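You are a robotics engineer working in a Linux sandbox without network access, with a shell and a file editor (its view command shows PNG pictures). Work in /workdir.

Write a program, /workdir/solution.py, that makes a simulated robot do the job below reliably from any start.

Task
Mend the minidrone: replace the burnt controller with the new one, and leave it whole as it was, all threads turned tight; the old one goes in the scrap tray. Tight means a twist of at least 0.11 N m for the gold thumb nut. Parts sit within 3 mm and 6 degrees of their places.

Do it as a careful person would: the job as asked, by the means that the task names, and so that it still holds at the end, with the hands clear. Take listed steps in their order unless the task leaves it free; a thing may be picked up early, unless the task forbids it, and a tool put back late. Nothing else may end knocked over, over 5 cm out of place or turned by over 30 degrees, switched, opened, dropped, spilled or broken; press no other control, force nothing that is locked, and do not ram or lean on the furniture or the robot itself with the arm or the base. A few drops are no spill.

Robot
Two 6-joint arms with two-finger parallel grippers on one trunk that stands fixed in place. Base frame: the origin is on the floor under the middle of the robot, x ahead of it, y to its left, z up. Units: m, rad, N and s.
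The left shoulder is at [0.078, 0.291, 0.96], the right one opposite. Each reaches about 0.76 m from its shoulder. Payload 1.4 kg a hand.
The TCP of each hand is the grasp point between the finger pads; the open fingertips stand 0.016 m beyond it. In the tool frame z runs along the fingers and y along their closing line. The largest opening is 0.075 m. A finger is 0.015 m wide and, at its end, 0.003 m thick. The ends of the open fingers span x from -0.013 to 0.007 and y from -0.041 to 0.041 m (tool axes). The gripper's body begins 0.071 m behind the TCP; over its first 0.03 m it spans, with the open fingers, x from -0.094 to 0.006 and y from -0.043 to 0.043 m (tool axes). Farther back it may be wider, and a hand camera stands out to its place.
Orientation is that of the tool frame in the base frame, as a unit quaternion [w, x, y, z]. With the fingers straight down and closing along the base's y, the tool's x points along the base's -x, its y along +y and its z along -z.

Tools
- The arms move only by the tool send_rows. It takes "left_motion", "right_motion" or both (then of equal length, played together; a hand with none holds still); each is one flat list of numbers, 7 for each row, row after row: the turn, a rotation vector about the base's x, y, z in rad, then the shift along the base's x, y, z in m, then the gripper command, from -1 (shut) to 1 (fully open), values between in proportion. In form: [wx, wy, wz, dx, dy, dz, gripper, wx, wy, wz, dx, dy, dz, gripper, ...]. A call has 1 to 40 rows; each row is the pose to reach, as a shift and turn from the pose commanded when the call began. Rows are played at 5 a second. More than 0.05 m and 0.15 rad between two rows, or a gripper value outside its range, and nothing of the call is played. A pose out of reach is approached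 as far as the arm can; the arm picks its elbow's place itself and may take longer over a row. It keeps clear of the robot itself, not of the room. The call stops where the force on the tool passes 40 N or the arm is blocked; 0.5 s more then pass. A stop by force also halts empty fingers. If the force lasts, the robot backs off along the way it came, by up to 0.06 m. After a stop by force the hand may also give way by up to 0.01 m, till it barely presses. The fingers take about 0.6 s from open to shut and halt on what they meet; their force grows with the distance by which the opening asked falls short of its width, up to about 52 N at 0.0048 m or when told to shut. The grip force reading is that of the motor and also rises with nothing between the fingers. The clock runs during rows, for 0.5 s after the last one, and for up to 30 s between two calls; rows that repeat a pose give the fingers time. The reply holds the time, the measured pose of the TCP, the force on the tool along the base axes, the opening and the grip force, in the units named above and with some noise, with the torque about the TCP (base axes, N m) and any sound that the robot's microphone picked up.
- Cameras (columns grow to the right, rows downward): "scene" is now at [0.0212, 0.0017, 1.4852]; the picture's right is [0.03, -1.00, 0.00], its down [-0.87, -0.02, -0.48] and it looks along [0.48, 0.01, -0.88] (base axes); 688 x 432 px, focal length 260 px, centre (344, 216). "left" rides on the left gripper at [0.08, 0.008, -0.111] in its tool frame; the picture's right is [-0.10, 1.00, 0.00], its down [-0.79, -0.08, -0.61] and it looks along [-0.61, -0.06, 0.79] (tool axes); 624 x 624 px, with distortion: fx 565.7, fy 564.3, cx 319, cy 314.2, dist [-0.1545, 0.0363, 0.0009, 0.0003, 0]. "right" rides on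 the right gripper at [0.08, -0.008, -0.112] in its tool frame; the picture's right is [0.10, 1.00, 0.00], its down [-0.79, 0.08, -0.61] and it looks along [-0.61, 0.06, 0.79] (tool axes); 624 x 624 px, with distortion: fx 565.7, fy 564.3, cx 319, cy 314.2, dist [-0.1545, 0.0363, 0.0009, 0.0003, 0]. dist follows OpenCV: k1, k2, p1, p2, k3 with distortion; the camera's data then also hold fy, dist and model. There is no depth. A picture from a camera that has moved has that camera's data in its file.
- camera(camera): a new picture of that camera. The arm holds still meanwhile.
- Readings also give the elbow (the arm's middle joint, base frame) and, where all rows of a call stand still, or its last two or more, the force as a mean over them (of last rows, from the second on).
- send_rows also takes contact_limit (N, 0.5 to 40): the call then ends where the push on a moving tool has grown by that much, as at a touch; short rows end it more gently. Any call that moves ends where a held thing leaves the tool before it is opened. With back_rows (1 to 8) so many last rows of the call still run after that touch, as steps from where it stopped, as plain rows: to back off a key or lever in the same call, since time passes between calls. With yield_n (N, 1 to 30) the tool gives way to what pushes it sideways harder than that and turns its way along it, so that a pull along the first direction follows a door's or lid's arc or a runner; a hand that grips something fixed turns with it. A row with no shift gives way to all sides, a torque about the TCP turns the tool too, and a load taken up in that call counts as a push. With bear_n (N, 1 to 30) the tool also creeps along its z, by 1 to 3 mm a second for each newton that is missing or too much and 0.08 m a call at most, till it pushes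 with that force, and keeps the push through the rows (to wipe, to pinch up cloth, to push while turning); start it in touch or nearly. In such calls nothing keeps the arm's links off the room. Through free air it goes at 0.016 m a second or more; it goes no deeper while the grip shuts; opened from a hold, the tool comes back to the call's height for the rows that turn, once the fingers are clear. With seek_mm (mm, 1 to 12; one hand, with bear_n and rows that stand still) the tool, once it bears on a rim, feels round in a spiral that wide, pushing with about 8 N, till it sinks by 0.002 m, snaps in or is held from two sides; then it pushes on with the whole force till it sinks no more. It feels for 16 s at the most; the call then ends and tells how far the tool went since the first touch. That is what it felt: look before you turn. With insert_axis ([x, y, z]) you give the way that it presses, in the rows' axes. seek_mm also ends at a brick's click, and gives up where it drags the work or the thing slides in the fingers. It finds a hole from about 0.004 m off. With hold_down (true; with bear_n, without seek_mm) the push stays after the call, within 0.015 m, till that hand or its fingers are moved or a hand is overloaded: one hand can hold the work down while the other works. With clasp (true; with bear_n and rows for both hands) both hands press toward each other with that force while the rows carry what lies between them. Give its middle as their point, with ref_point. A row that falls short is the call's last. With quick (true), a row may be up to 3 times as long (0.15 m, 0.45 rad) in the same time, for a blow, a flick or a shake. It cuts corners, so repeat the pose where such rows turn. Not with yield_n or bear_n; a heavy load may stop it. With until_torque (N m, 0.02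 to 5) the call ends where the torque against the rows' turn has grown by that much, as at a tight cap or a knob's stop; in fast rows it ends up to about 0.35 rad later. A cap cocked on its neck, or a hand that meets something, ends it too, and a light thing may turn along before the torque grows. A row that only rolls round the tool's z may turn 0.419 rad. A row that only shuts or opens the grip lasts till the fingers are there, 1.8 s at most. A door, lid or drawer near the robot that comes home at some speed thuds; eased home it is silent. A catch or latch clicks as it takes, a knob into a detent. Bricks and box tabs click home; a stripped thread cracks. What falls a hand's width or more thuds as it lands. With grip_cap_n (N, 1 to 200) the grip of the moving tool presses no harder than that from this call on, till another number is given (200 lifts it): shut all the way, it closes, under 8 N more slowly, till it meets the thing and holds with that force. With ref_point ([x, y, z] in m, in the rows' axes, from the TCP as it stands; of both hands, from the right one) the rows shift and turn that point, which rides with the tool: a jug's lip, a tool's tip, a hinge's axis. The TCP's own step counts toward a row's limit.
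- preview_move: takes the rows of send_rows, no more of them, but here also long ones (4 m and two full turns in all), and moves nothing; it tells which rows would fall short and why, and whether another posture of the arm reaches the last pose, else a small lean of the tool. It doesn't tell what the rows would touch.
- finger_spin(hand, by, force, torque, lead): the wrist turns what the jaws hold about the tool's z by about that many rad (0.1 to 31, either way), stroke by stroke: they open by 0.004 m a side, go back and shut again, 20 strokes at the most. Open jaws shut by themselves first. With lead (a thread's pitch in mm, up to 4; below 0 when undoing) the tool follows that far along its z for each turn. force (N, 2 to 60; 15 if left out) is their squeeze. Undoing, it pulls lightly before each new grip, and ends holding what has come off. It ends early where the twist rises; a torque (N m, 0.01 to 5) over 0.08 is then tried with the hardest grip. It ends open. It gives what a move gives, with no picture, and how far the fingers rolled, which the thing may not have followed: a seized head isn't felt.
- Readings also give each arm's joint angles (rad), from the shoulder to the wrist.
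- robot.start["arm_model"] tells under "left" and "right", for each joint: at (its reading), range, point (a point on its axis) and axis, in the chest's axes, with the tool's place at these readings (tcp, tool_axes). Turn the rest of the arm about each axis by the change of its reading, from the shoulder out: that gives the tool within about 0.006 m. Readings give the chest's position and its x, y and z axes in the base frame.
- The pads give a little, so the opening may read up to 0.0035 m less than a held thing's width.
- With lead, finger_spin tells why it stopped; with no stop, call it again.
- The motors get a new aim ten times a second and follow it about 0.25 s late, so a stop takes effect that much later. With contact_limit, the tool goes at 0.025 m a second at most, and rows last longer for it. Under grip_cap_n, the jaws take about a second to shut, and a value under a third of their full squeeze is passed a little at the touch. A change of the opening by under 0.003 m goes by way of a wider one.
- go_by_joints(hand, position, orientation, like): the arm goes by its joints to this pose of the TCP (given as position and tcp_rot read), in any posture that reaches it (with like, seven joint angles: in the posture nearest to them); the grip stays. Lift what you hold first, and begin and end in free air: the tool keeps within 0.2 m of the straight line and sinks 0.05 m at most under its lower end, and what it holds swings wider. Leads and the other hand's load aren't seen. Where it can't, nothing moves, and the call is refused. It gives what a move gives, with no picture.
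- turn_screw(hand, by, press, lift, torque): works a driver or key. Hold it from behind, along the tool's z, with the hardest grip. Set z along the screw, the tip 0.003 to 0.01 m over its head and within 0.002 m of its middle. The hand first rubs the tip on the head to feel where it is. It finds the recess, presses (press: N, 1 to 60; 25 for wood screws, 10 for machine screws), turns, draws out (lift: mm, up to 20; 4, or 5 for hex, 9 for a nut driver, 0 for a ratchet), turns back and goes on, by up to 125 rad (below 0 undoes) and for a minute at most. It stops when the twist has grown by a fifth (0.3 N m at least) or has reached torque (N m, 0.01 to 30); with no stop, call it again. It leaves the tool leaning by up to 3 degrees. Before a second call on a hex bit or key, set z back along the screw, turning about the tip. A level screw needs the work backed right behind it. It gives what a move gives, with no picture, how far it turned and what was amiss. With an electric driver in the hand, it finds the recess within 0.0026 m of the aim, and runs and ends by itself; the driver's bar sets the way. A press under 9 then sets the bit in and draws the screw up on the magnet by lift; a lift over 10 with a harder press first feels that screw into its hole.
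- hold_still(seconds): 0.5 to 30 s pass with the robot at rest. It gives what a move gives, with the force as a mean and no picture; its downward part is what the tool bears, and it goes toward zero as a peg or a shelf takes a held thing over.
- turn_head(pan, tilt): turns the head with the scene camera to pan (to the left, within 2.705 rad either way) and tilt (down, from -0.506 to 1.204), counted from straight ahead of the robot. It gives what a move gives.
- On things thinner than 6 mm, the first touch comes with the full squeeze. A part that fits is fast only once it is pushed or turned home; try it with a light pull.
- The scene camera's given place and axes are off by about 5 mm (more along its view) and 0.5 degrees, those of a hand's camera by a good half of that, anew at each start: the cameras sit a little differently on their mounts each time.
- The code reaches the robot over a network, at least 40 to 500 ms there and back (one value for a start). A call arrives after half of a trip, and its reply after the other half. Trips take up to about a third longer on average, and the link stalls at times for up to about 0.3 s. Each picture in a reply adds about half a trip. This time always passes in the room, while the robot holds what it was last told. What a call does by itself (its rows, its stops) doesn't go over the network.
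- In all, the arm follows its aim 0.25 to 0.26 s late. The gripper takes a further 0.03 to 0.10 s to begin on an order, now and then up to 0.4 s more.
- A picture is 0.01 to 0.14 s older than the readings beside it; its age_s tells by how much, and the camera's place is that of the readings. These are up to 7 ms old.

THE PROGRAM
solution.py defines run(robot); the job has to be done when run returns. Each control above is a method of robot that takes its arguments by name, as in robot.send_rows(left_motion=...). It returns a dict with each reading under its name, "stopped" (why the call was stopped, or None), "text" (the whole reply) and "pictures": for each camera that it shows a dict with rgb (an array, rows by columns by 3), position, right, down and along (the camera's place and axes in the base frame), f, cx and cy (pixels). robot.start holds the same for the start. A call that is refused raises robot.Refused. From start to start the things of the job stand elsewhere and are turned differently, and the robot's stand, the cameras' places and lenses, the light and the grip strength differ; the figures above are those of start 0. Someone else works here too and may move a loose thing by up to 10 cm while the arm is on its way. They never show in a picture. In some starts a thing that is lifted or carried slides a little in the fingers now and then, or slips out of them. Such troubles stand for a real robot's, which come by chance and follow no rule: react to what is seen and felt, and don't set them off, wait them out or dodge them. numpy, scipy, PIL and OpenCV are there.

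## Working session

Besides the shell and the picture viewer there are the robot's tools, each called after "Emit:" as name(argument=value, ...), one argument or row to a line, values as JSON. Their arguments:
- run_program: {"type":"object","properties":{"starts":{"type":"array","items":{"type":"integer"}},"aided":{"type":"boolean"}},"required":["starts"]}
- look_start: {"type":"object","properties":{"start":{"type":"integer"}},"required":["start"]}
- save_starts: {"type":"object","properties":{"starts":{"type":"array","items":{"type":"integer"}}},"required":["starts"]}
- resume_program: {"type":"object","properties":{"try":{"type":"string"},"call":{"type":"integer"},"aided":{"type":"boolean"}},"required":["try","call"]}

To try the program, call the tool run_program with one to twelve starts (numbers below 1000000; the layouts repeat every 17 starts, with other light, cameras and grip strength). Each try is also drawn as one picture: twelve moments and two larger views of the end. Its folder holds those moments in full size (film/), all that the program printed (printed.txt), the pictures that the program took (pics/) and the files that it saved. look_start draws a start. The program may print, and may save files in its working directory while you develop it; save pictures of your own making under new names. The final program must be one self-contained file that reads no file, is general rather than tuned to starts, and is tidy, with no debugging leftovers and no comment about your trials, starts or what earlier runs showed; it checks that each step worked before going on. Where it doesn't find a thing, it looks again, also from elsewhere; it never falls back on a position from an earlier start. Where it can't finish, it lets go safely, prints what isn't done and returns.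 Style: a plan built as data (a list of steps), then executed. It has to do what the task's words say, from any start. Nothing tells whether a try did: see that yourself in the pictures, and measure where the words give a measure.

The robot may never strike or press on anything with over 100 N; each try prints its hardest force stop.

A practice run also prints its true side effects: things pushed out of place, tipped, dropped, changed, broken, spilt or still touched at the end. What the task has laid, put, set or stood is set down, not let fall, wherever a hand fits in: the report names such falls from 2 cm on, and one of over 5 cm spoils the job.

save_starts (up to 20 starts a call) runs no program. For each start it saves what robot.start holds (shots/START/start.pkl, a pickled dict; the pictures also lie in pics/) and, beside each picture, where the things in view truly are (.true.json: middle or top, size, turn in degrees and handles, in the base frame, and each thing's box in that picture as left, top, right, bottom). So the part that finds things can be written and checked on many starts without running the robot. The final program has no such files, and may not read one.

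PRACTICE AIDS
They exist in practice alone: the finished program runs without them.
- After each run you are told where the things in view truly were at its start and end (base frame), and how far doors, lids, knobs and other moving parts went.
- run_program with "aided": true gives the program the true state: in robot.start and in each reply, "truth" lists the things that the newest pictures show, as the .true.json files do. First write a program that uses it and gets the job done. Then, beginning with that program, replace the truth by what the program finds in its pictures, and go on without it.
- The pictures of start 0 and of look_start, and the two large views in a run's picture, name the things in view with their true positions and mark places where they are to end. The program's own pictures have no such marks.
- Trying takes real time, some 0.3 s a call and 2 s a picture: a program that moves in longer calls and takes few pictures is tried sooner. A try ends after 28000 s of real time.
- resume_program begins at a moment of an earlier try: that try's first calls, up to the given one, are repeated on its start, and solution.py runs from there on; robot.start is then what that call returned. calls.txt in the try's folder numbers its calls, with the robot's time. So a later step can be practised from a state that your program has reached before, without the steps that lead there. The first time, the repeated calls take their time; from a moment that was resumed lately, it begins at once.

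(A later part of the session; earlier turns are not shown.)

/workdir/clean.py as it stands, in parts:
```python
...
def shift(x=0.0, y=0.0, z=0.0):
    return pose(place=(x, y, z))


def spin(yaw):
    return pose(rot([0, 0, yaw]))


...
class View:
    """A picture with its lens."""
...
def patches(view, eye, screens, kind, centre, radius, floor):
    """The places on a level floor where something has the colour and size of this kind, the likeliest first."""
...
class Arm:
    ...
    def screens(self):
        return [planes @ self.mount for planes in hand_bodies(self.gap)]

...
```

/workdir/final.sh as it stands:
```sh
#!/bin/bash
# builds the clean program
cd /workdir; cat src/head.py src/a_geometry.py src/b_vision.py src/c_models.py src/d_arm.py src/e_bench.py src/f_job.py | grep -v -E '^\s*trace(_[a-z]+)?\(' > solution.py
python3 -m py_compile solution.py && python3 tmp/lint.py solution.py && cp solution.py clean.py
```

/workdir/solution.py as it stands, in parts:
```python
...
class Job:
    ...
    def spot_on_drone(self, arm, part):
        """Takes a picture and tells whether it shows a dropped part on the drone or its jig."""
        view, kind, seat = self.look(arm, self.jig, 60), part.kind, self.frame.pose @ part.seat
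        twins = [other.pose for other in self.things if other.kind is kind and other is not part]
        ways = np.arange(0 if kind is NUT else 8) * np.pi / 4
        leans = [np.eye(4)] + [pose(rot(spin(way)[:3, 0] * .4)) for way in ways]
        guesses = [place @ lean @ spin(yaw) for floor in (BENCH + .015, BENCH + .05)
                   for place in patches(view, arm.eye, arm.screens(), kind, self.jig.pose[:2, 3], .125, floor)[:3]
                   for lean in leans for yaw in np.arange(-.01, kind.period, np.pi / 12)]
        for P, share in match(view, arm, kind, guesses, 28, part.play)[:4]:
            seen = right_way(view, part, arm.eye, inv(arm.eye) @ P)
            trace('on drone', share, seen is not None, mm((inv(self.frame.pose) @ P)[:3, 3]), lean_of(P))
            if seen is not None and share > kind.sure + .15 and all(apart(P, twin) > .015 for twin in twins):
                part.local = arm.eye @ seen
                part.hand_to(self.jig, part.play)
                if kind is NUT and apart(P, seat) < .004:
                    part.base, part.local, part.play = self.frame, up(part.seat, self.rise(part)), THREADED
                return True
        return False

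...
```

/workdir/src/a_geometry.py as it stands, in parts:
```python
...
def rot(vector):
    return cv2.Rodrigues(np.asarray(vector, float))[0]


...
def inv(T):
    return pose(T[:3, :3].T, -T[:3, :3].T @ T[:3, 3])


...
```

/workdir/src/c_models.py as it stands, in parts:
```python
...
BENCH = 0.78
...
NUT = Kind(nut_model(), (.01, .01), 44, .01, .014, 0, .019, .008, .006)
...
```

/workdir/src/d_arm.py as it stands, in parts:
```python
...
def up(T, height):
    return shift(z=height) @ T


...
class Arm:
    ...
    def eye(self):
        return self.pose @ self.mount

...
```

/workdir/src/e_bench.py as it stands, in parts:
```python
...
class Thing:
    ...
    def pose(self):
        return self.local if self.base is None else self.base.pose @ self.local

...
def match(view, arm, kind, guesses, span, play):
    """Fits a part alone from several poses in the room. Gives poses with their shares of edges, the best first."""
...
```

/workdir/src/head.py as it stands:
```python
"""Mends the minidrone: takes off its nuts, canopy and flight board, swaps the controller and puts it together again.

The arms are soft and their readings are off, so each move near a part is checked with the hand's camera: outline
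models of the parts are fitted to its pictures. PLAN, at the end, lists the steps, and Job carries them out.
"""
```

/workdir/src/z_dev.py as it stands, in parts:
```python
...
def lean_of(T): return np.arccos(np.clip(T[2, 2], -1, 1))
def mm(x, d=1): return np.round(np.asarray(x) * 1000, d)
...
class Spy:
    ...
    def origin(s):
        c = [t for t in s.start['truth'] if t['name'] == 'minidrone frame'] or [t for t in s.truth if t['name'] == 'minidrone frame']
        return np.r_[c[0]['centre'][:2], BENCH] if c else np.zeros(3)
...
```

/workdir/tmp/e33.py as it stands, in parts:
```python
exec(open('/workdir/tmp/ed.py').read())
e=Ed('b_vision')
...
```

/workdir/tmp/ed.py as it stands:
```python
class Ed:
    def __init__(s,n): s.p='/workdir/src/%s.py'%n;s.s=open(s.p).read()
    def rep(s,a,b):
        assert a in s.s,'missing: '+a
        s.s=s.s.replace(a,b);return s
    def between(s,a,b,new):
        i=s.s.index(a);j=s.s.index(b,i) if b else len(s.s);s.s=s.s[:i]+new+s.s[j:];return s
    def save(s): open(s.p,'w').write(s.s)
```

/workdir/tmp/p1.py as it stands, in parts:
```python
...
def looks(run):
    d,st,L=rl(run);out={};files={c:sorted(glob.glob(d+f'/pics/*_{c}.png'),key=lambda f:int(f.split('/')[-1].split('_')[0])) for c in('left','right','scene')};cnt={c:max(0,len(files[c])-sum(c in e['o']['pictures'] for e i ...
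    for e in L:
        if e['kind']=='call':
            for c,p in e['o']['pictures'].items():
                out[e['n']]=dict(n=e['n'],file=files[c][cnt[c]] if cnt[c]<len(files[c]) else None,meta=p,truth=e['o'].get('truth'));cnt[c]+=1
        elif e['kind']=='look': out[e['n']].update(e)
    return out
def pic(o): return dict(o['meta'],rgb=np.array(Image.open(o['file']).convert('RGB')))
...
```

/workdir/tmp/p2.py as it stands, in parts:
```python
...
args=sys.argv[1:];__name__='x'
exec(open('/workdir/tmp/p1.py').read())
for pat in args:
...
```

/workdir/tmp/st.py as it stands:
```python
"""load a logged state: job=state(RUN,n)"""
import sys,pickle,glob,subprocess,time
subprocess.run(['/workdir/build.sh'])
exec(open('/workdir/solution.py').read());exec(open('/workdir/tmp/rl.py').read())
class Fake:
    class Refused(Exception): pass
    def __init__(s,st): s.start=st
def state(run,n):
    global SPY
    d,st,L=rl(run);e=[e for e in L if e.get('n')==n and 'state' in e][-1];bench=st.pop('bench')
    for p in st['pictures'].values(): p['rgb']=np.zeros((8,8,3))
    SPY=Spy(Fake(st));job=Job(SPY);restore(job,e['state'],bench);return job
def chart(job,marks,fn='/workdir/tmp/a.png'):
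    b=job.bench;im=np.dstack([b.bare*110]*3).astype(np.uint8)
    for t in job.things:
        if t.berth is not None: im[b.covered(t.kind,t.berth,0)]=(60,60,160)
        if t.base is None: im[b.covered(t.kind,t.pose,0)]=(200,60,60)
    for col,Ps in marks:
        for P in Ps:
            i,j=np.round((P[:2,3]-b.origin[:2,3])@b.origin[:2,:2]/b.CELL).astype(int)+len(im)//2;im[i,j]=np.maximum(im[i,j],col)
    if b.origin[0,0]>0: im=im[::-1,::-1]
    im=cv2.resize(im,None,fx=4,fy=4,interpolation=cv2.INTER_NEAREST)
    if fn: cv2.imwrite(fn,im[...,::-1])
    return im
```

```bash
cd /workdir && cat > tmp/p4.py <<'EOF'
"""offline spot_on_drone variants"""
import sys
args=sys.argv[1:];__name__='x'
exec(open('/workdir/tmp/p1.py').read())
for a in args:
    run,n=a.split(':');n=int(n);o=looks(run)[n];job=state(run,n);arm={x.side:x for x in job.arms}[o['side']];view=View(pic(o))
    part=[t for t in job.things if t.dropped][0];kind=part.kind;seat=job.frame.pose@part.seat
    tr=[(t['name'],t['centre'],t['yaw'],t['tilt']) for t in o['truth'] or [] if part.name.split()[-1] in t['name'] or part.name in t['name']]
    fr=[t for t in o['truth'] or [] if t['name']=='minidrone frame']
    print(a,part.name,[(nm[:5],mm(np.array(c)-np.r_[fr[0]['centre'][:2],BENCH],0).tolist(),y,ti) for nm,c,y,ti in tr] if fr else tr)
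    ways = np.arange(0 if kind is NUT else 8) * np.pi / 4
    leans = [np.eye(4)] + [pose(rot(spin(way)[:3, 0] * .4)) for way in ways]
    def show(tag,r):
        print('   ',tag,' | '.join('%.2f %s l%.2f'%(s,mm((inv(job.frame.pose)@P)[:3,3],0),lean_of(P)) for P,s in r[:3]),round(time.time()-t,1))
    t=time.time()
    guesses = [place @ lean @ spin(yaw) for floor in (BENCH + .015, BENCH + .05)
                   for place in patches(view, arm.eye, arm.screens(), kind, job.jig.pose[:2, 3], .125, floor)[:3]
                   for lean in leans for yaw in np.arange(-.01, kind.period, np.pi / 12)]
    r=match(view, arm, kind, guesses, 28, part.play);show('old',r)
    t=time.time();r2=match(view,arm,kind,[up(seat,h) for h in np.linspace(0,kind.rise,4)],28,part.play);show('seat',r2)
    if r:
        t=time.time();P=r[0][0];ray=P[:3,3]-arm.eye[:3,3]
        r3=match(view,arm,kind,[shift(*ray*d)@P for d in np.arange(-4,5)*.025],28,part.play);show('ray',r3)
EOF
python3 tmp/p4.py 041_start83:206 041_start83:224 041_start83:242 039_start82:202 038_start100:169 038_start100:171 038_start100:173 036_start45:144 036_start45:146
```

```text
041_start83:206 burnt controller [('new c', [52.0, -168.0, 4.0], -153.0, 0), ('burnt', [-1.0, 4.0, 31.0], -90.0, 0)]
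    old 0.48 [ 6. -4. 18.] l0.06 | 0.45 [ 6. -4. 18.] l0.06 | 0.38 [ 4. -7. 16.] l0.39 7.8
    seat 0.79 [-2.  1. 28.] l0.02 | 0.78 [-1.  0. 27.] l0.02 | 0.64 [-4.  2. 31.] l0.05 0.1
    ray 0.77 [-2.  1. 28.] l0.02 | 0.76 [-1.  0. 27.] l0.02 | 0.73 [ 1. -1. 25.] l0.02 0.2
041_start83:224 burnt controller [('new c', [53.0, -168.0, 4.0], -153.0, 0), ('burnt', [0.0, 3.0, 31.0], -90.0, 0)]
    old 0.46 [ 6. -5. 18.] l0.06 | 0.45 [ 6. -5. 18.] l0.06 | 0.32 [-19.   6.  49.] l0.13 4.3
    seat 0.76 [-1. -0. 27.] l0.02 | 0.74 [-2.  0. 28.] l0.02 | 0.63 [-4.  1. 30.] l0.04 0.1
    ray 0.80 [-1. -0. 26.] l0.01 | 0.76 [-2.  0. 28.] l0.02 | 0.71 [ 1. -1. 24.] l0.03 0.2
041_start83:242 burnt controller [('new c', [51.0, -168.0, 4.0], -153.0, 0), ('burnt', [0.0, 3.0, 31.0], -90.0, 0)]
    old 0.51 [ 6. -4. 19.] l0.05 | 0.49 [ 6. -4. 19.] l0.06 | 0.36 [ 9. -3. 17.] l0.41 7.8
    seat 0.77 [ 0. -1. 27.] l0.01 | 0.75 [-0. -0. 28.] l0.02 | 0.53 [-3.  1. 32.] l0.05 0.1
    ray 0.77 [ 0. -0. 27.] l0.01 | 0.76 [ 1. -1. 26.] l0.02 | 0.74 [-1.  0. 28.] l0.02 0.2
039_start82:202 burnt controller [('new c', [22.0, -168.0, 4.0], 49.0, 0), ('burnt', [4.0, 4.0, 53.0], -88.0, 0)]
    old 0.57 [ 1.  1. 50.] l0.02 | 0.55 [ 1.  1. 50.] l0.02 | 0.31 [ 0.  1. 56.] l0.38 2.6
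    seat 0.59 [ 2.  0. 49.] l0.01 | 0.59 [ 4. -1. 47.] l0.02 | 0.49 [ 6. -2. 45.] l0.04 0.1
    ray 0.63 [ 4. -1. 48.] l0.01 | 0.60 [ 2.  0. 49.] l0.02 | 0.57 [ 5. -1. 46.] l0.03 0.2
038_start100:169 flight board [('purpl', [0.0, 0.0, 40.0], -91.0, 0)]
    old 0.44 [11. -6. 50.] l0.10 | 0.41 [-11.   7.  21.] l0.11 | 0.38 [-11.   7.  21.] l0.12 4.8
    seat 0.91 [-0.  1. 35.] l0.01 | 0.89 [ 0.  0. 36.] l0.01 | 0.88 [ 1. -0. 37.] l0.01 0.1
    ray 0.90 [-0.  1. 35.] l0.00 | 0.89 [ 1.  0. 36.] l0.01 | 0.85 [ 2. -0. 37.] l0.02 0.2
038_start100:171 flight board [('purpl', [0.0, 0.0, 40.0], -91.0, 0)]
    old 0.44 [11.  4. 48.] l0.09 | 0.39 [-15.  -3.  17.] l0.11 | 0.37 [-16.  -5.  17.] l0.13 4.0
    seat 0.94 [-0.  0. 35.] l0.01 | 0.94 [ 0.  0. 35.] l0.01 | 0.93 [ 1.  1. 36.] l0.01 0.2
    ray 0.94 [-0.  0. 35.] l0.01 | 0.94 [-1.  0. 34.] l0.01 | 0.93 [ 1.  1. 36.] l0.01 0.3
038_start100:173 flight board [('purpl', [0.0, 0.0, 40.0], -91.0, 0)]
    old 0.48 [ 1. -9. 46.] l0.08 | 0.35 [  1. -10.  47.] l0.09 | 0.35 [-0. 16. 18.] l0.11 5.4
    seat 0.89 [ 0.  0. 36.] l0.01 | 0.89 [ 0. -0. 37.] l0.01 | 0.88 [ 0. -0. 36.] l0.01 0.1
    ray 0.92 [-0.  1. 35.] l0.00 | 0.90 [ 0. -0. 36.] l0.01 | 0.89 [ 0.  0. 36.] l0.01 0.2
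036_start45:144 second nut [('gold ', [-106.0, 23.0, 9.0], 158.0, 0), ('gold ', [35.0, -111.0, 9.0], -28.0, 0)]
    old 0.25 [ 36. -22.  50.] l0.03 | 0.19 [43. 79. 55.] l0.04 | 0.16 [-53. -31.  15.] l0.01 0.2
    seat 0.13 [-6. 41. 64.] l0.04 | 0.13 [-7. 40. 63.] l0.05 | 0.13 [-7. 40. 63.] l0.05 0.1
    ray 0.32 [ 43. -11.  62.] l0.04 | 0.31 [ 34. -25.  45.] l0.04 | 0.31 [ 44. -10.  63.] l0.04 0.1
036_start45:146 second nut [('gold ', [-106.0, 23.0, 9.0], 158.0, 0), ('gold ', [35.0, -111.0, 9.0], -28.0, 0)]
    old 0.36 [-29. -48.  13.] l0.02 | 0.35 [-28. -13.  45.] l0.01 | 0.22 [64. 82. 14.] l0.01 0.1
    seat 0.26 [-4. 32. 67.] l0.06 | 0.22 [-8. 47. 48.] l0.05 | 0.22 [-8. 47. 49.] l0.06 0.1
    ray 0.34 [-29. -41.  19.] l0.02 | 0.33 [-29. -37.  23.] l0.02 | 0.32 [-30. -64.  -2.] l0.02 0.1
```

```bash
cd /workdir && cat > tmp/e1.py <<'EOF'
exec(open('/workdir/tmp/ed.py').read())
E=Ed('f_job')
E.rep("""        for P, share in match(view, arm, kind, guesses, 28, part.play)[:4]:
""","""        guesses = [shift(*(P[:3, 3] - arm.eye[:3, 3]) * deeper) @ P
                   for P, _ in match(view, arm, kind, guesses, 28, part.play)[:3] for deeper in np.arange(-4, 5) * .025]
        for P, share in match(view, arm, kind, guesses, 28, part.play)[:4]:
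""")
E.save()
EOF
python3 tmp/e1.py; cat > tmp/p5.py <<'EOF'
import sys
args=sys.argv[1:];__name__='x'
exec(open('/workdir/tmp/p1.py').read())
for a in args:
    run,n=a.split(':');n=int(n);o=looks(run)[n];job=state(run,n);arm={x.side:x for x in job.arms}[o['side']];view=View(pic(o))
    part=[t for t in job.things if t.dropped][0];job.look=lambda *a:view;del TEXT[:]
    print(a,job.spot_on_drone(arm,part),TEXT[-1:])
EOF
python3 tmp/p5.py 041_start83:206 041_start83:224 039_start82:202 038_start100:169 038_start100:171 036_start45:144 036_start45:146 036_start45:148; ./final.sh; cp solution.py old/clean_042.py; cp -r src old/src_042; grep -c trace solution.py
```

```text
041_start83:206 True ['  0.0 n=0 on drone 0.791 True [-1.7  0.7 28. ] 0.026']
041_start83:224 True ['  0.0 n=0 on drone 0.803 True [-0.7 -0.3 26.5] 0.013']
039_start82:202 True ['  0.0 n=0 on drone 0.631 True [ 3.7 -0.6 47.5] 0.01']
038_start100:169 True ['  0.0 n=0 on drone 0.914 True [-0.3  0.7 35.2] 0.014']
038_start100:171 True ['  0.0 n=0 on drone 0.941 True [-0.3  0.3 35. ] 0.012']
036_start45:144 False ['  0.0 n=0 on drone 0.306 True [ 43.9 -10.3  62.7] 0.036']
036_start45:146 False ['  0.0 n=0 on drone 0.335 True [-27.4  -5.8  51.4] 0.014']
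036_start45:148 False ['  0.0 n=0 on drone 0.289 True [44.9 49.3 37.4] 0.013']
1711 lines; longest 120 ; over 120: []
0
```

Emit:
run_program(
  starts=[112,113,114,115,116,117,118,119,120,121,122,123],
)

```text
start 112: the program ran to its end; ended at 1267 s after 689 calls; force stops 0; side effects: none; picture: runs/042_start112/film.png
truly, at the start (base frame, m): new controller middle [0.451, -0.248, 0.784], turned 17.0 degrees; purple flight board middle [0.434, -0.04, 0.82], turned -90.0 degrees; canopy plate middle [0.434, -0.04, 0.842], turned -90.0 degrees; gold thumb nut middle [0.434, 0.002, 0.844], turned -90.0 degrees; gold thumb nut middle [0.434, -0.082, 0.844], turned -90.0 degrees; burnt controller middle [0.434, -0.036, 0.811], turned -90.0 degrees; scrap tray top [0.421, 0.132, 0.784], turned 90.0 degrees; minidrone frame middle [0.434, -0.04, 0.815], turned -90.0 degrees; scrap tray middle [0.421, 0.132, 0.794], turned -90.0 degrees; orange left-turning propeller middle [0.626, -0.2, 0.783], turned -171.0 degrees; orange right-turning propeller middle [0.611, -0.342, 0.783], turned -134.0 degrees
truly, at the end (base frame, m): new controller middle [0.434, -0.036, 0.811], turned -92.0 degrees; purple flight board middle [0.434, -0.04, 0.82], turned -92.0 degrees; canopy plate middle [0.434, -0.04, 0.842], turned -90.0 degrees; gold thumb nut middle [0.434, 0.002, 0.844], turned 3.0 degrees; gold thumb nut middle [0.434, -0.082, 0.844], turned 62.0 degrees; burnt controller middle [0.418, 0.132, 0.788], turned 0.0 degrees; scrap tray top [0.421, 0.132, 0.784], turned 90.0 degrees; scrap tray middle [0.421, 0.132, 0.794], turned -90.0 degrees; orange right-turning propeller middle [0.611, -0.342, 0.783], turned -134.0 degrees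; minidrone frame middle [0.434, -0.04, 0.815], turned -90.0 degrees; spare battery connector middle [0.663, -0.453, 0.784], turned 131.0 degrees; orange left-turning propeller middle [0.626, -0.2, 0.783], turned -171.0 degrees
truly, parts that move: beeper switch turns from -16 (shut) to 16 (open) degrees: -16 at the start, -16 to -16 on the way, -16 at the end; transmitter model wheel turns from 0 (shut) to 360 (open) degrees: -0 at the start, -0 to -0 on the way, -0 at the end
Trouble: the arm stopped: stopped in row 9 (right hand): the held thing left the tool; the commanded pose is now the measured one.
Trouble: the arm stopped: stopped in row 14 (right hand): the held thing left the tool; the commanded pose is now the measured one.
Trouble: the arm stopped: stopped in row 1 (right hand): the held thing left the tool; the commanded pose is now the measured one.
Trouble: the arm stopped: stopped in row 13 (left hand): the held thing left the tool; the commanded pose is now the measured one.
The minidrone is mended.

start 113: the program ran to its end; ended at 1700 s after 1148 calls; force stops 0; side effects: none; picture: runs/042_start113/film.png
truly, at the start (base frame, m): new controller middle [0.364, -0.166, 0.784], turned -28.0 degrees; purple flight board middle [0.434, 0.01, 0.82], turned -90.0 degrees; canopy plate middle [0.434, 0.01, 0.842], turned -90.0 degrees; gold thumb nut middle [0.434, 0.052, 0.844], turned -90.0 degrees; gold thumb nut middle [0.434, -0.032, 0.844], turned -90.0 degrees; burnt controller middle [0.434, 0.014, 0.811], turned -90.0 degrees; scrap tray top [0.421, 0.182, 0.784], turned 90.0 degrees; minidrone frame middle [0.434, 0.01, 0.815], turned -90.0 degrees; scrap tray middle [0.421, 0.182, 0.794], turned -90.0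 degrees
truly, at the end (base frame, m): new controller middle [0.364, -0.166, 0.784], turned -28.0 degrees; purple flight board middle [0.434, 0.009, 0.82], turned -90.0 degrees; canopy plate middle [0.434, 0.009, 0.842], turned -91.0 degrees; gold thumb nut middle [0.434, 0.052, 0.849], turned -132.0 degrees; gold thumb nut middle [0.466, -0.107, 0.789], turned -151.0 degrees; burnt controller middle [0.434, 0.013, 0.811], turned -90.0 degrees; scrap tray top [0.421, 0.182, 0.784], turned 90.0 degrees; scrap tray middle [0.421, 0.182, 0.794], turned -90.0 degrees; capacitor middle [0.621, -0.401, 0.79], turned -170.0 degrees; orange right-turning propeller middle [0.611, -0.292, 0.783], turned -134.0 degrees; spare battery connector middle [0.663, -0.403, 0.784], turned 131.0 degrees; battery lead middle [0.676, -0.461, 0.79]
truly, parts that move: transmitter model wheel turns from 0 (shut) to 360 (open) degrees: -0 at the start, -0 to -0 on the way, -0 at the end
Trouble: the second nut does not come off.
Trouble: the second nut does not come off.
Trouble: the second nut does not come off.
Trouble: the second nut does not come off.
Trouble: the second nut does not come off.
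Trouble: the arm stopped: stopped in row 10 (left hand): the held thing left the tool; the commanded pose is now the measured one.
Trouble: the arm stopped: stopped in row 14 (left hand): the held thing left the tool; the commanded pose is now the measured one.
Trouble: the arm stopped: stopped in row 2 (left hand): the held thing left the tool; the commanded pose is now the measured one.
Not done: unscrew second nut; set aside second nut; set aside canopy; read arrow flight board; set aside flight board; scrap burnt controller; fit new controller; fit flight board; fit canopy; start on first nut; screw on second nut; screw on first nut; withdraw.

start 114: the program ran to its end; ended at 1199 s after 599 calls; force stops 0; side effects: none; picture: runs/042_start114/film.png
truly, at the start (base frame, m): new controller middle [0.404, -0.184, 0.784], turned -82.0 degrees; purple flight board middle [0.384, 0.06, 0.82], turned -90.0 degrees; canopy plate middle [0.384, 0.06, 0.842], turned -90.0 degrees; gold thumb nut middle [0.384, 0.102, 0.844], turned -90.0 degrees; gold thumb nut middle [0.384, 0.018, 0.844], turned -90.0 degrees; burnt controller middle [0.384, 0.064, 0.811], turned -90.0 degrees; scrap tray top [0.371, 0.232, 0.784], turned 90.0 degrees; minidrone frame middle [0.384, 0.06, 0.815], turned -90.0 degrees; scrap tray middle [0.371, 0.232, 0.794], turned -90.0 degrees; orange left-turning propeller middle [0.576, -0.1, 0.783], turned -171.0 degrees; orange right-turning propeller middle [0.561, -0.242, 0.783], turned -134.0 degrees
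truly, at the end (base frame, m): new controller middle [0.384, 0.065, 0.811], turned -91.0 degrees; purple flight board middle [0.383, 0.061, 0.82], turned -91.0 degrees; canopy plate middle [0.384, 0.06, 0.842], turned -91.0 degrees; gold thumb nut middle [0.384, 0.102, 0.844], turned 97.0 degrees; gold thumb nut middle [0.384, 0.018, 0.844], turned 108.0 degrees; burnt controller middle [0.369, 0.233, 0.788], turned 0.0 degrees; scrap tray top [0.371, 0.232, 0.784], turned 90.0 degrees; scrap tray middle [0.371, 0.232, 0.794], turned -90.0 degrees; capacitor middle [0.571, -0.351, 0.79], turned -170.0 degrees; minidrone frame middle [0.384, 0.06, 0.815], turned -90.0 degrees; orange right-turning propeller middle [0.561, -0.242, 0.783], turned -134.0 degrees; spare battery connector middle [0.613, -0.353, 0.784], turned 131.0 degrees; battery lead middle [0.626, -0.411, 0.79]; purple flight battery middle [0.62, -0.495, 0.795], turned -92.0 degrees; battery lead middle [0.634, -0.411, 0.79]; purple battery plug middle [0.639, -0.351, 0.784], turned 96.0 degrees
Trouble: the second nut has slipped out.
Trouble: the arm stopped: stopped in row 10 (left hand): the held thing left the tool; the commanded pose is now the measured one.
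Trouble: the arm stopped: stopped in row 9 (left hand): the held thing left the tool; the commanded pose is now the measured one.
Trouble: the arm stopped: stopped in row 9 (left hand): the held thing left the tool; the commanded pose is now the measured one.
Trouble: the new controller does not sit right.
The minidrone is mended.

start 115: the program ran to its end; ended at 994 s after 527 calls; force stops 0; side effects: none; picture: runs/042_start115/film.png
truly, at the start (base frame, m): new controller middle [0.306, -0.237, 0.784], turned 4.0 degrees; purple flight board middle [0.384, -0.09, 0.82], turned -90.0 degrees; canopy plate middle [0.384, -0.09, 0.842], turned -90.0 degrees; gold thumb nut middle [0.384, -0.048, 0.844], turned -90.0 degrees; gold thumb nut middle [0.384, -0.132, 0.844], turned -90.0 degrees; burnt controller middle [0.384, -0.086, 0.811], turned -90.0 degrees; scrap tray top [0.371, 0.082, 0.784], turned 90.0 degrees; minidrone frame middle [0.384, -0.09, 0.815], turned -90.0 degrees; scrap tray middle [0.371, 0.082, 0.794], turned -90.0 degrees; orange left-turning propeller middle [0.576, -0.25, 0.783], turned -171.0 degrees; orange right-turning propeller middle [0.561, -0.392, 0.783], turned -134.0 degrees
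truly, at the end (base frame, m): new controller middle [0.383, -0.086, 0.811], turned -90.0 degrees; purple flight board middle [0.384, -0.09, 0.82], turned -90.0 degrees; canopy plate middle [0.384, -0.09, 0.842], turned -91.0 degrees; gold thumb nut middle [0.384, -0.048, 0.844], turned -41.0 degrees; gold thumb nut middle [0.384, -0.132, 0.844], turned -51.0 degrees; burnt controller middle [0.374, 0.083, 0.788], turned -180.0 degrees; scrap tray top [0.371, 0.082, 0.784], turned 90.0 degrees; orange right-turning propeller middle [0.561, -0.392, 0.783], turned -134.0 degrees; minidrone frame middle [0.384, -0.09, 0.815], turned -91.0 degrees; scrap tray middle [0.371, 0.082, 0.794], turned -90.0 degrees; orange left-turning propeller middle [0.576, -0.25, 0.783], turned -171.0 degrees; purple battery plug middle [0.639, -0.501, 0.784], turned 96.0 degrees; battery lead middle [0.626, -0.561, 0.79]; battery lead middle [0.634, -0.561, 0.79]; purple standoff middle [0.655, -0.504, 0.783], turned 90.0 degrees; green left-turning propeller middle [0.665, -0.341, 0.783], turned 152.0 degrees
truly, parts that move: beeper switch turns from -16 (shut) to 16 (open) degrees: -16 at the start, -16 to -16 on the way, -16 at the end; transmitter model wheel turns from 0 (shut) to 360 (open) degrees: -0 at the start, -0 to -0 on the way, -0 at the end
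The minidrone is mended.

start 116: the program ran to its end; ended at 1219 s after 579 calls; force stops 0; side effects: none; picture: runs/042_start116/film.png
truly, at the start (base frame, m): new controller middle [0.505, -0.108, 0.784], turned 49.0 degrees; purple flight board middle [0.484, 0.06, 0.82], turned -90.0 degrees; canopy plate middle [0.484, 0.06, 0.842], turned -90.0 degrees; gold thumb nut middle [0.484, 0.102, 0.844], turned -90.0 degrees; gold thumb nut middle [0.484, 0.018, 0.844], turned -90.0 degrees; burnt controller middle [0.484, 0.064, 0.811], turned -90.0 degrees; scrap tray top [0.471, 0.232, 0.784], turned 90.0 degrees; minidrone frame middle [0.484, 0.06, 0.815], turned -90.0 degrees; scrap tray middle [0.471, 0.232, 0.794], turned -90.0 degrees
truly, at the end (base frame, m): new controller middle [0.485, 0.064, 0.811], turned -91.0 degrees; purple flight board middle [0.485, 0.06, 0.82], turned -91.0 degrees; canopy plate middle [0.484, 0.06, 0.842], turned -90.0 degrees; gold thumb nut middle [0.484, 0.102, 0.844], turned -16.0 degrees; gold thumb nut middle [0.484, 0.018, 0.844], turned -161.0 degrees; burnt controller middle [0.471, 0.231, 0.788], turned 0.0 degrees; scrap tray top [0.471, 0.232, 0.784], turned 90.0 degrees; scrap tray middle [0.471, 0.232, 0.794], turned -90.0 degrees; minidrone frame middle [0.484, 0.06, 0.815], turned -91.0 degrees; capacitor middle [0.671, -0.351, 0.79], turned -170.0 degrees
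truly, parts that move: beeper switch turns from -16 (shut) to 16 (open) degrees: -16 at the start, -16 to -16 on the way, -16 at the end; transmitter model wheel turns from 0 (shut) to 360 (open) degrees: -0 at the start, -0 to -0 on the way, -0 at the end; arm switch turns from -16 (shut) to 16 (open) degrees: -16 at the start, -16 to -16 on the way, -16 at the end
The minidrone is mended.

start 117: the program ran to its end; ended at 1033 s after 525 calls; force stops 0; side effects: none; picture: runs/042_start117/film.png
truly, at the start (base frame, m): new controller middle [0.486, -0.058, 0.784], turned -153.0 degrees; purple flight board middle [0.434, 0.11, 0.82], turned -90.0 degrees; canopy plate middle [0.434, 0.11, 0.842], turned -90.0 degrees; gold thumb nut middle [0.434, 0.152, 0.844], turned -90.0 degrees; gold thumb nut middle [0.434, 0.068, 0.844], turned -90.0 degrees; burnt controller middle [0.434, 0.114, 0.811], turned -90.0 degrees; scrap tray top [0.421, 0.282, 0.784], turned 90.0 degrees; scrap tray middle [0.421, 0.282, 0.794], turned -90.0 degrees; minidrone frame middle [0.434, 0.11, 0.815], turned -90.0 degrees; orange left-turning propeller middle [0.626, -0.05, 0.783], turned -171.0 degrees; orange right-turning propeller middle [0.611, -0.192, 0.783], turned -134.0 degrees
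truly, at the end (base frame, m): new controller middle [0.434, 0.115, 0.811], turned -91.0 degrees; purple flight board middle [0.434, 0.111, 0.82], turned -91.0 degrees; canopy plate middle [0.434, 0.11, 0.842], turned -90.0 degrees; gold thumb nut middle [0.434, 0.152, 0.844], turned 161.0 degrees; gold thumb nut middle [0.434, 0.068, 0.844], turned -128.0 degrees; burnt controller middle [0.415, 0.284, 0.788], turned 0.0 degrees; scrap tray top [0.421, 0.282, 0.784], turned 90.0 degrees; scrap tray middle [0.421, 0.282, 0.794], turned -90.0 degrees; minidrone frame middle [0.434, 0.11, 0.815], turned -90.0 degrees; capacitor middle [0.621, -0.301, 0.79], turned -170.0 degrees; purple flight battery middle [0.67, -0.445, 0.795], turned -92.0 degrees; battery lead middle [0.676, -0.361, 0.79]; spare battery connector middle [0.663, -0.303, 0.784], turned 131.0 degrees; battery lead middle [0.683, -0.361, 0.79]; orange right-turning propeller middle [0.611, -0.192, 0.783], turned -134.0 degrees
truly, parts that move: transmitter model wheel turns from 0 (shut) to 360 (open) degrees: -0 at the start, -0 to -0 on the way, -0 at the end
The minidrone is mended.

start 118: the program ran to its end; ended at 1222 s after 517 calls; force stops 0; side effects: none; picture: runs/042_start118/film.png
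truly, at the start (base frame, m): new controller middle [0.407, -0.141, 0.784], turned -49.0 degrees; purple flight board middle [0.484, 0.06, 0.82], turned -90.0 degrees; canopy plate middle [0.484, 0.06, 0.842], turned -90.0 degrees; gold thumb nut middle [0.484, 0.102, 0.844], turned -90.0 degrees; gold thumb nut middle [0.484, 0.018, 0.844], turned -90.0 degrees; burnt controller middle [0.484, 0.064, 0.811], turned -90.0 degrees; scrap tray top [0.471, 0.232, 0.784], turned 90.0 degrees; scrap tray middle [0.471, 0.232, 0.794], turned -90.0 degrees; minidrone frame middle [0.484, 0.06, 0.815], turned -90.0 degrees
truly, at the end (base frame, m): new controller middle [0.484, 0.065, 0.811], turned -90.0 degrees; purple flight board middle [0.485, 0.061, 0.82], turned -90.0 degrees; canopy plate middle [0.484, 0.061, 0.842], turned -90.0 degrees; gold thumb nut middle [0.484, 0.102, 0.844], turned -102.0 degrees; gold thumb nut middle [0.484, 0.018, 0.844], turned -53.0 degrees; burnt controller middle [0.468, 0.231, 0.788], turned 0.0 degrees; scrap tray top [0.471, 0.232, 0.784], turned 90.0 degrees; scrap tray middle [0.471, 0.232, 0.794], turned -90.0 degrees; minidrone frame middle [0.484, 0.06, 0.815], turned -90.0 degrees; capacitor middle [0.671, -0.351, 0.79], turned -170.0 degrees
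truly, parts that move: beeper switch turns from -16 (shut) to 16 (open) degrees: -16 at the start, -16 to -16 on the way, -16 at the end; transmitter model wheel turns from 0 (shut) to 360 (open) degrees: -0 at the start, -0 to -0 on the way, -0 at the end
The minidrone is mended.

start 119: the program ran to its end; ended at 1142 s after 590 calls; force stops 0; side effects: none; picture: runs/042_start119/film.png
truly, at the start (base frame, m): new controller middle [0.442, -0.155, 0.784], turned -41.0 degrees; purple flight board middle [0.484, 0.06, 0.82], turned -90.0 degrees; canopy plate middle [0.484, 0.06, 0.842], turned -90.0 degrees; gold thumb nut middle [0.484, 0.102, 0.844], turned -90.0 degrees; gold thumb nut middle [0.484, 0.018, 0.844], turned -90.0 degrees; burnt controller middle [0.484, 0.064, 0.811], turned -90.0 degrees; scrap tray top [0.471, 0.232, 0.784], turned 90.0 degrees; scrap tray middle [0.471, 0.232, 0.794], turned -90.0 degrees; minidrone frame middle [0.484, 0.06, 0.815], turned -90.0 degrees
truly, at the end (base frame, m): new controller middle [0.484, 0.064, 0.811], turned -91.0 degrees; purple flight board middle [0.484, 0.06, 0.82], turned -91.0 degrees; canopy plate middle [0.484, 0.06, 0.842], turned -90.0 degrees; gold thumb nut middle [0.484, 0.102, 0.844], turned -10.0 degrees; gold thumb nut middle [0.484, 0.018, 0.844], turned -153.0 degrees; burnt controller middle [0.469, 0.233, 0.788], turned 0.0 degrees; scrap tray top [0.471, 0.232, 0.784], turned 90.0 degrees; scrap tray middle [0.471, 0.232, 0.794], turned -90.0 degrees; minidrone frame middle [0.484, 0.06, 0.815], turned -90.0 degrees; capacitor middle [0.671, -0.351, 0.79], turned -170.0 degrees
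truly, parts that move: beeper switch turns from -16 (shut) to 16 (open) degrees: -16 at the start, -16 to -16 on the way, -16 at the end; transmitter model wheel turns from 0 (shut) to 360 (open) degrees: -0 at the start, -0 to -0 on the way, -0 at the end
The minidrone is mended.

start 120: the program ran to its end; ended at 966 s after 510 calls; force stops 0; side effects: none; picture: runs/042_start120/film.png
truly, at the start (base frame, m): new controller middle [0.407, -0.203, 0.784], turned -63.0 degrees; purple flight board middle [0.384, -0.04, 0.82], turned -90.0 degrees; canopy plate middle [0.384, -0.04, 0.842], turned -90.0 degrees; gold thumb nut middle [0.384, 0.002, 0.844], turned -90.0 degrees; gold thumb nut middle [0.384, -0.082, 0.844], turned -90.0 degrees; burnt controller middle [0.384, -0.036, 0.811], turned -90.0 degrees; scrap tray top [0.371, 0.132, 0.784], turned 90.0 degrees; minidrone frame middle [0.384, -0.04, 0.815], turned -90.0 degrees; scrap tray middle [0.371, 0.132, 0.794], turned -90.0 degrees; orange left-turning propeller middle [0.576, -0.2, 0.783], turned -171.0 degrees
truly, at the end (base frame, m): new controller middle [0.384, -0.036, 0.811], turned -90.0 degrees; purple flight board middle [0.384, -0.04, 0.82], turned -90.0 degrees; canopy plate middle [0.384, -0.04, 0.842], turned -91.0 degrees; gold thumb nut middle [0.384, 0.002, 0.844], turned -92.0 degrees; gold thumb nut middle [0.384, -0.082, 0.844], turned -100.0 degrees; burnt controller middle [0.376, 0.134, 0.788], turned 0.0 degrees; scrap tray top [0.371, 0.132, 0.784], turned 90.0 degrees; scrap tray middle [0.371, 0.132, 0.794], turned -90.0 degrees; orange right-turning propeller middle [0.561, -0.342, 0.783], turned -134.0 degrees; spare battery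 connector middle [0.613, -0.453, 0.784], turned 131.0 degrees; minidrone frame middle [0.384, -0.04, 0.815], turned -91.0 degrees; battery lead middle [0.626, -0.511, 0.79]; orange left-turning propeller middle [0.576, -0.2, 0.783], turned -171.0 degrees; purple battery plug middle [0.639, -0.451, 0.784], turned 96.0 degrees; battery lead middle [0.634, -0.511, 0.79]; purple flight battery middle [0.62, -0.595, 0.795], turned -92.0 degrees
truly, parts that move: beeper switch turns from -16 (shut) to 16 (open) degrees: -16 at the start, -16 to -16 on the way, -16 at the end; roll stick turns from 0 (shut) to 22 (open) degrees: -0 at the start, -0 to -0 on the way, -0 at the end; transmitter model wheel turns from 0 (shut) to 360 (open) degrees: -0 at the start, -0 to -0 on the way, -0 at the end
The minidrone is mended.

start 121: the program ran to its end; ended at 1170 s after 618 calls; force stops 0; side effects: none; picture: runs/042_start121/film.png
truly, at the start (base frame, m): new controller middle [0.35, -0.294, 0.784], turned -52.0 degrees; purple flight board middle [0.434, -0.04, 0.82], turned -90.0 degrees; canopy plate middle [0.434, -0.04, 0.842], turned -90.0 degrees; gold thumb nut middle [0.434, 0.002, 0.844], turned -90.0 degrees; gold thumb nut middle [0.434, -0.082, 0.844], turned -90.0 degrees; burnt controller middle [0.434, -0.036, 0.811], turned -90.0 degrees; scrap tray top [0.421, 0.132, 0.784], turned 90.0 degrees; minidrone frame middle [0.434, -0.04, 0.815], turned -90.0 degrees; scrap tray middle [0.421, 0.132, 0.794], turned -90.0 degrees; orange left-turning propeller middle [0.626, -0.2, 0.783], turned -171.0 degrees; orange right-turning propeller middle [0.611, -0.342, 0.783], turned -134.0 degrees
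truly, at the end (base frame, m): new controller middle [0.434, -0.036, 0.811], turned -90.0 degrees; purple flight board middle [0.434, -0.04, 0.82], turned -91.0 degrees; canopy plate middle [0.434, -0.039, 0.842], turned -90.0 degrees; gold thumb nut middle [0.434, 0.002, 0.844], turned 5.0 degrees; gold thumb nut middle [0.434, -0.082, 0.844], turned -51.0 degrees; burnt controller middle [0.417, 0.132, 0.788], turned 0.0 degrees; scrap tray top [0.421, 0.132, 0.784], turned 90.0 degrees; scrap tray middle [0.421, 0.132, 0.794], turned -90.0 degrees; orange right-turning propeller middle [0.611, -0.342, 0.783], turned -134.0 degrees; minidrone frame middle [0.434, -0.04, 0.815], turned -90.0 degrees; spare battery connector middle [0.663, -0.453, 0.784], turned 131.0 degrees; battery lead middle [0.676, -0.511, 0.79]
truly, parts that move: beeper switch turns from -16 (shut) to 16 (open) degrees: -16 at the start, -16 to -16 on the way, -16 at the end; transmitter model wheel turns from 0 (shut) to 360 (open) degrees: -0 at the start, -0 to -0 on the way, -0 at the end
Trouble: the second nut has slipped out.
Trouble: the arm stopped: stopped in row 8 (left hand): the held thing left the tool; the commanded pose is now the measured one.
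Trouble: the arm stopped: stopped in row 8 (left hand): the held thing left the tool; the commanded pose is now the measured one.
Trouble: the arm stopped: stopped in row 11 (left hand): the held thing left the tool; the commanded pose is now the measured one.
The minidrone is mended.

start 122: the program ran to its end; ended at 1266 s after 569 calls; force stops 0; side effects: none; picture: runs/042_start122/film.png
truly, at the start (base frame, m): new controller middle [0.435, -0.183, 0.784], turned 127.0 degrees; purple flight board middle [0.434, -0.04, 0.82], turned -90.0 degrees; canopy plate middle [0.434, -0.04, 0.842], turned -90.0 degrees; gold thumb nut middle [0.434, 0.002, 0.844], turned -90.0 degrees; gold thumb nut middle [0.434, -0.082, 0.844], turned -90.0 degrees; burnt controller middle [0.434, -0.036, 0.811], turned -90.0 degrees; scrap tray top [0.421, 0.132, 0.784], turned 90.0 degrees; scrap tray middle [0.421, 0.132, 0.794], turned -90.0 degrees; minidrone frame middle [0.434, -0.04, 0.815], turned -90.0 degrees; capacitor middle [0.621, -0.451, 0.79], turned -170.0 degrees
truly, at the end (base frame, m): new controller middle [0.435, -0.035, 0.811], turned -90.0 degrees; purple flight board middle [0.435, -0.039, 0.82], turned -90.0 degrees; canopy plate middle [0.434, -0.04, 0.842], turned -90.0 degrees; gold thumb nut middle [0.434, 0.002, 0.844], turned -42.0 degrees; gold thumb nut middle [0.434, -0.082, 0.844], turned -57.0 degrees; burnt controller middle [0.421, 0.133, 0.788], turned 0.0 degrees; scrap tray top [0.422, 0.132, 0.784], turned 90.0 degrees; scrap tray middle [0.422, 0.132, 0.794], turned -90.0 degrees; orange right-turning propeller middle [0.611, -0.342, 0.783], turned -134.0 degrees; minidrone frame middle [0.434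, -0.04, 0.815], turned -90.0 degrees
truly, parts that move: beeper switch turns from -16 (shut) to 16 (open) degrees: -16 at the start, -16 to -16 on the way, -16 at the end; roll stick turns from 0 (shut) to 22 (open) degrees: -0 at the start, -0 to -0 on the way, -0 at the end; transmitter model wheel turns from 0 (shut) to 360 (open) degrees: -0 at the start, -0 to -0 on the way, -0 at the end
Trouble: the arm stopped: stopped in row 12 (right hand): the held thing left the tool; the commanded pose is now the measured one.
Trouble: the arm stopped: stopped in row 10 (right hand): the held thing left the tool; the commanded pose is now the measured one.
The minidrone is mended.

start 123: the program ran to its end; ended at 1234 s after 644 calls; force stops 0; side effects: none; picture: runs/042_start123/film.png
truly, at the start (base frame, m): new controller middle [0.502, -0.144, 0.784], turned -99.0 degrees; purple flight board middle [0.534, 0.11, 0.82], turned -90.0 degrees; canopy plate middle [0.534, 0.11, 0.842], turned -90.0 degrees; gold thumb nut middle [0.534, 0.152, 0.844], turned -90.0 degrees; gold thumb nut middle [0.534, 0.068, 0.844], turned -90.0 degrees; burnt controller middle [0.534, 0.114, 0.811], turned -90.0 degrees; minidrone frame middle [0.534, 0.11, 0.815], turned -90.0 degrees; scrap tray middle [0.521, 0.282, 0.794], turned -90.0 degrees
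truly, at the end (base frame, m): new controller middle [0.534, 0.114, 0.811], turned -91.0 degrees; purple flight board middle [0.534, 0.11, 0.82], turned -91.0 degrees; canopy plate middle [0.534, 0.11, 0.842], turned -91.0 degrees; gold thumb nut middle [0.534, 0.152, 0.844], turned -77.0 degrees; gold thumb nut middle [0.534, 0.068, 0.844], turned -90.0 degrees; burnt controller middle [0.522, 0.281, 0.788], turned 0.0 degrees; scrap tray top [0.522, 0.282, 0.784], turned 90.0 degrees; scrap tray middle [0.522, 0.282, 0.794], turned -90.0 degrees; minidrone frame middle [0.534, 0.11, 0.815], turned -90.0 degrees
truly, parts that move: arm switch turns from -16 (shut) to 16 (open) degrees: -16 at the start, -16 to -16 on the way, -16 at the end; roll stick turns from 0 (shut) to 22 (open) degrees: -0 at the start, -0 to -0 on the way, -0 at the end; transmitter model wheel turns from 0 (shut) to 360 (open) degrees: -0 at the start, -0 to -0 on the way, -0 at the end; beeper switch turns from -16 (shut) to 16 (open) degrees: -16 at the start, -16 to -16 on the way, -16 at the end
The minidrone is mended.
```

```bash
cd /workdir && cat tmp/cont.py; ls runs/042_start113; ls runs/042_start113/pics | grep -c png; sed -n '60,200p' runs/042_start113/calls.txt | cut -c1-150 | head -100
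```

```text
"""contact sheet of a run's pictures: cont.py RUN first count [step] [size]"""
import sys,glob,cv2,numpy as np
fs=sorted(glob.glob('/workdir/runs/%s/pics/*.png'%sys.argv[1]),key=lambda f:int(f.split('/')[-1].split('_')[0]))
a,n=int(sys.argv[2]),int(sys.argv[3]);step=int(sys.argv[4]) if len(sys.argv)>4 else 1;S=int(sys.argv[5]) if len(sys.argv)>5 else 260
ims=[]
for i in range(a,min(len(fs),a+n*step),step):
    im=cv2.resize(cv2.imread(fs[i])[:500],(S,int(S*.8)),interpolation=cv2.INTER_AREA);cv2.putText(im,'%d %s'%(i,fs[i].split('/')[-1][:-4]),(3,14),0,.5,(0,255,255));ims.append(im)
c=1560//S
while len(ims)%c: ims.append(0*ims[0])
cv2.imwrite('/workdir/tmp/a.png',np.vstack([np.hstack(ims[i:i+c]) for i in range(0,len(ims),c)]))
calls.txt
film
film.png
pics
printed.txt
solution.py
304
60 160.9 s send_rows
61 161.0 s camera
62 163.4 s send_rows
63 164.6 s send_rows
64 165.9 s send_rows
65 167.1 s send_rows
66 168.3 s send_rows
67 169.5 s send_rows
68 170.6 s send_rows
69 171.8 s send_rows
70 172.7 s send_rows
71 173.9 s send_rows
72 175.8 s send_rows
73 175.9 s camera
74 181.9 s send_rows
75 187.1 s send_rows
76 187.2 s camera
77 192.0 s send_rows
78 192.0 s camera
79 195.4 s send_rows
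80 195.5 s camera
81 197.3 s send_rows
82 198.5 s send_rows
83 199.3 s send_rows
84 199.4 s camera
85 206.9 s send_rows
86 206.9 s camera
87 214.4 s send_rows
88 214.5 s camera
89 221.8 s send_rows
90 221.9 s camera
91 229.4 s send_rows
92 229.5 s camera
93 237.0 s send_rows
94 237.1 s camera
95 244.6 s send_rows
96 244.7 s camera
97 252.4 s send_rows
98 252.4 s camera
99 260.1 s send_rows
100 260.2 s camera
101 267.7 s send_rows
102 267.8 s camera
103 275.4 s send_rows
104 275.4 s camera
105 282.9 s send_rows
106 282.9 s camera
107 284.4 s send_rows
108 288.4 s send_rows
109 289.2 s send_rows
110 289.2 s camera
111 290.7 s send_rows
112 291.6 s send_rows
113 292.6 s send_rows
114 293.6 s send_rows
115 293.7 s camera
116 295.7 s send_rows
117 296.9 s send_rows
118 300.3 s send_rows
119 300.4 s camera
120 301.8 s send_rows
121 305.7 s send_rows
122 306.5 s send_rows
123 306.6 s camera
124 308.0 s send_rows
125 309.0 s send_rows
126 309.0 s camera
127 310.6 s send_rows
128 311.8 s send_rows
129 315.2 s send_rows
130 315.3 s camera
131 316.7 s send_rows
132 320.6 s send_rows
133 321.5 s send_rows
134 321.5 s camera
135 322.9 s send_rows
136 323.9 s send_rows
137 323.9 s camera
138 325.6 s send_rows
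139 326.8 s send_rows
140 330.2 s send_rows
141 330.2 s camera
142 331.7 s send_rows
143 335.6 s send_rows
144 336.4 s send_rows
145 336.4 s camera
146 337.9 s send_rows
147 338.8 s send_rows
148 339.8 s send_rows
149 339.9 s camera
150 341.6 s send_rows
151 342.8 s send_rows
152 346.2 s send_rows
153 346.3 s camera
154 347.7 s send_rows
155 351.6 s send_rows
156 352.6 s send_rows
157 352.7 s camera
158 354.1 s send_rows
159 355.1 s send_rows
```

View /workdir/runs/042_start113/film.png

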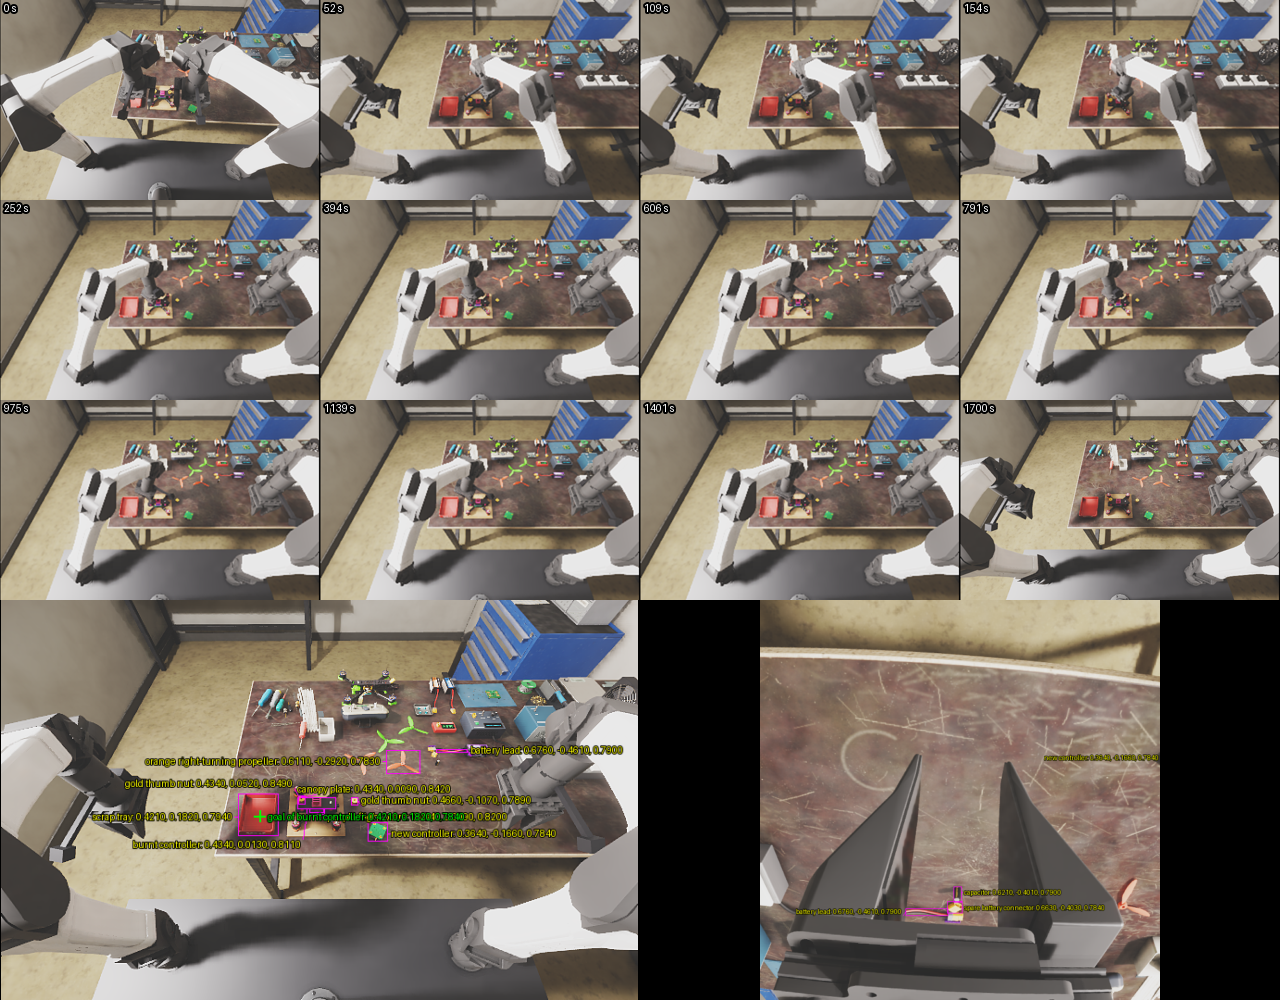

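```bash
cd /workdir && ls runs/042_start113/pics | sort -n | awk '{printf "%s ", $0}' | cut -c1-1500; python3 tmp/cont.py 042_start113 42 12 1 390
```

```text
000_left.json 000_left.png 000_right.json 000_right.png 000_scene.json 000_scene.png 006_scene.json 006_scene.png 009_right.json 009_right.png 011_right.json 011_right.png 015_left.json 015_left.png 018_left.json 018_left.png 022_right.json 022_right.png 025_right.json 025_right.png 027_right.json 027_right.png 032_right.json 032_right.png 035_right.json 035_right.png 038_right.json 038_right.png 041_right.json 041_right.png 044_right.json 044_right.png 047_right.json 047_right.png 050_right.json 050_right.png 053_right.json 053_right.png 056_right.json 056_right.png 059_right.json 059_right.png 062_right.json 062_right.png 065_right.json 065_right.png 067_right.json 067_right.png 072_right.json 072_right.png 075_right.json 075_right.png 077_right.json 077_right.png 080_right.json 080_right.png 082_right.json 082_right.png 096_right.json 096_right.png 100_left.json 100_left.png 103_left.json 103_left.png 105_left.json 105_left.png 109_left.json 109_left.png 112_left.json 112_left.png 114_left.json 114_left.png 117_left.json 117_left.png 119_left.json 119_left.png 122_left.json 122_left.png 124_left.json 124_left.png 127_left.json 127_left.png 129_left.json 129_left.png 132_left.json 132_left.png 134_left.json 134_left.png 137_left.json 137_left.png 141_left.json 141_left.png 146_left.json 146_left.png 151_left.json 151_left.png 155_left.json 155_left.png 158_left.json 158_left.png 162_left.json 162_left.png 167_left.json 167_left.png 170_left.json 170_left.png 174_left.json 1
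```

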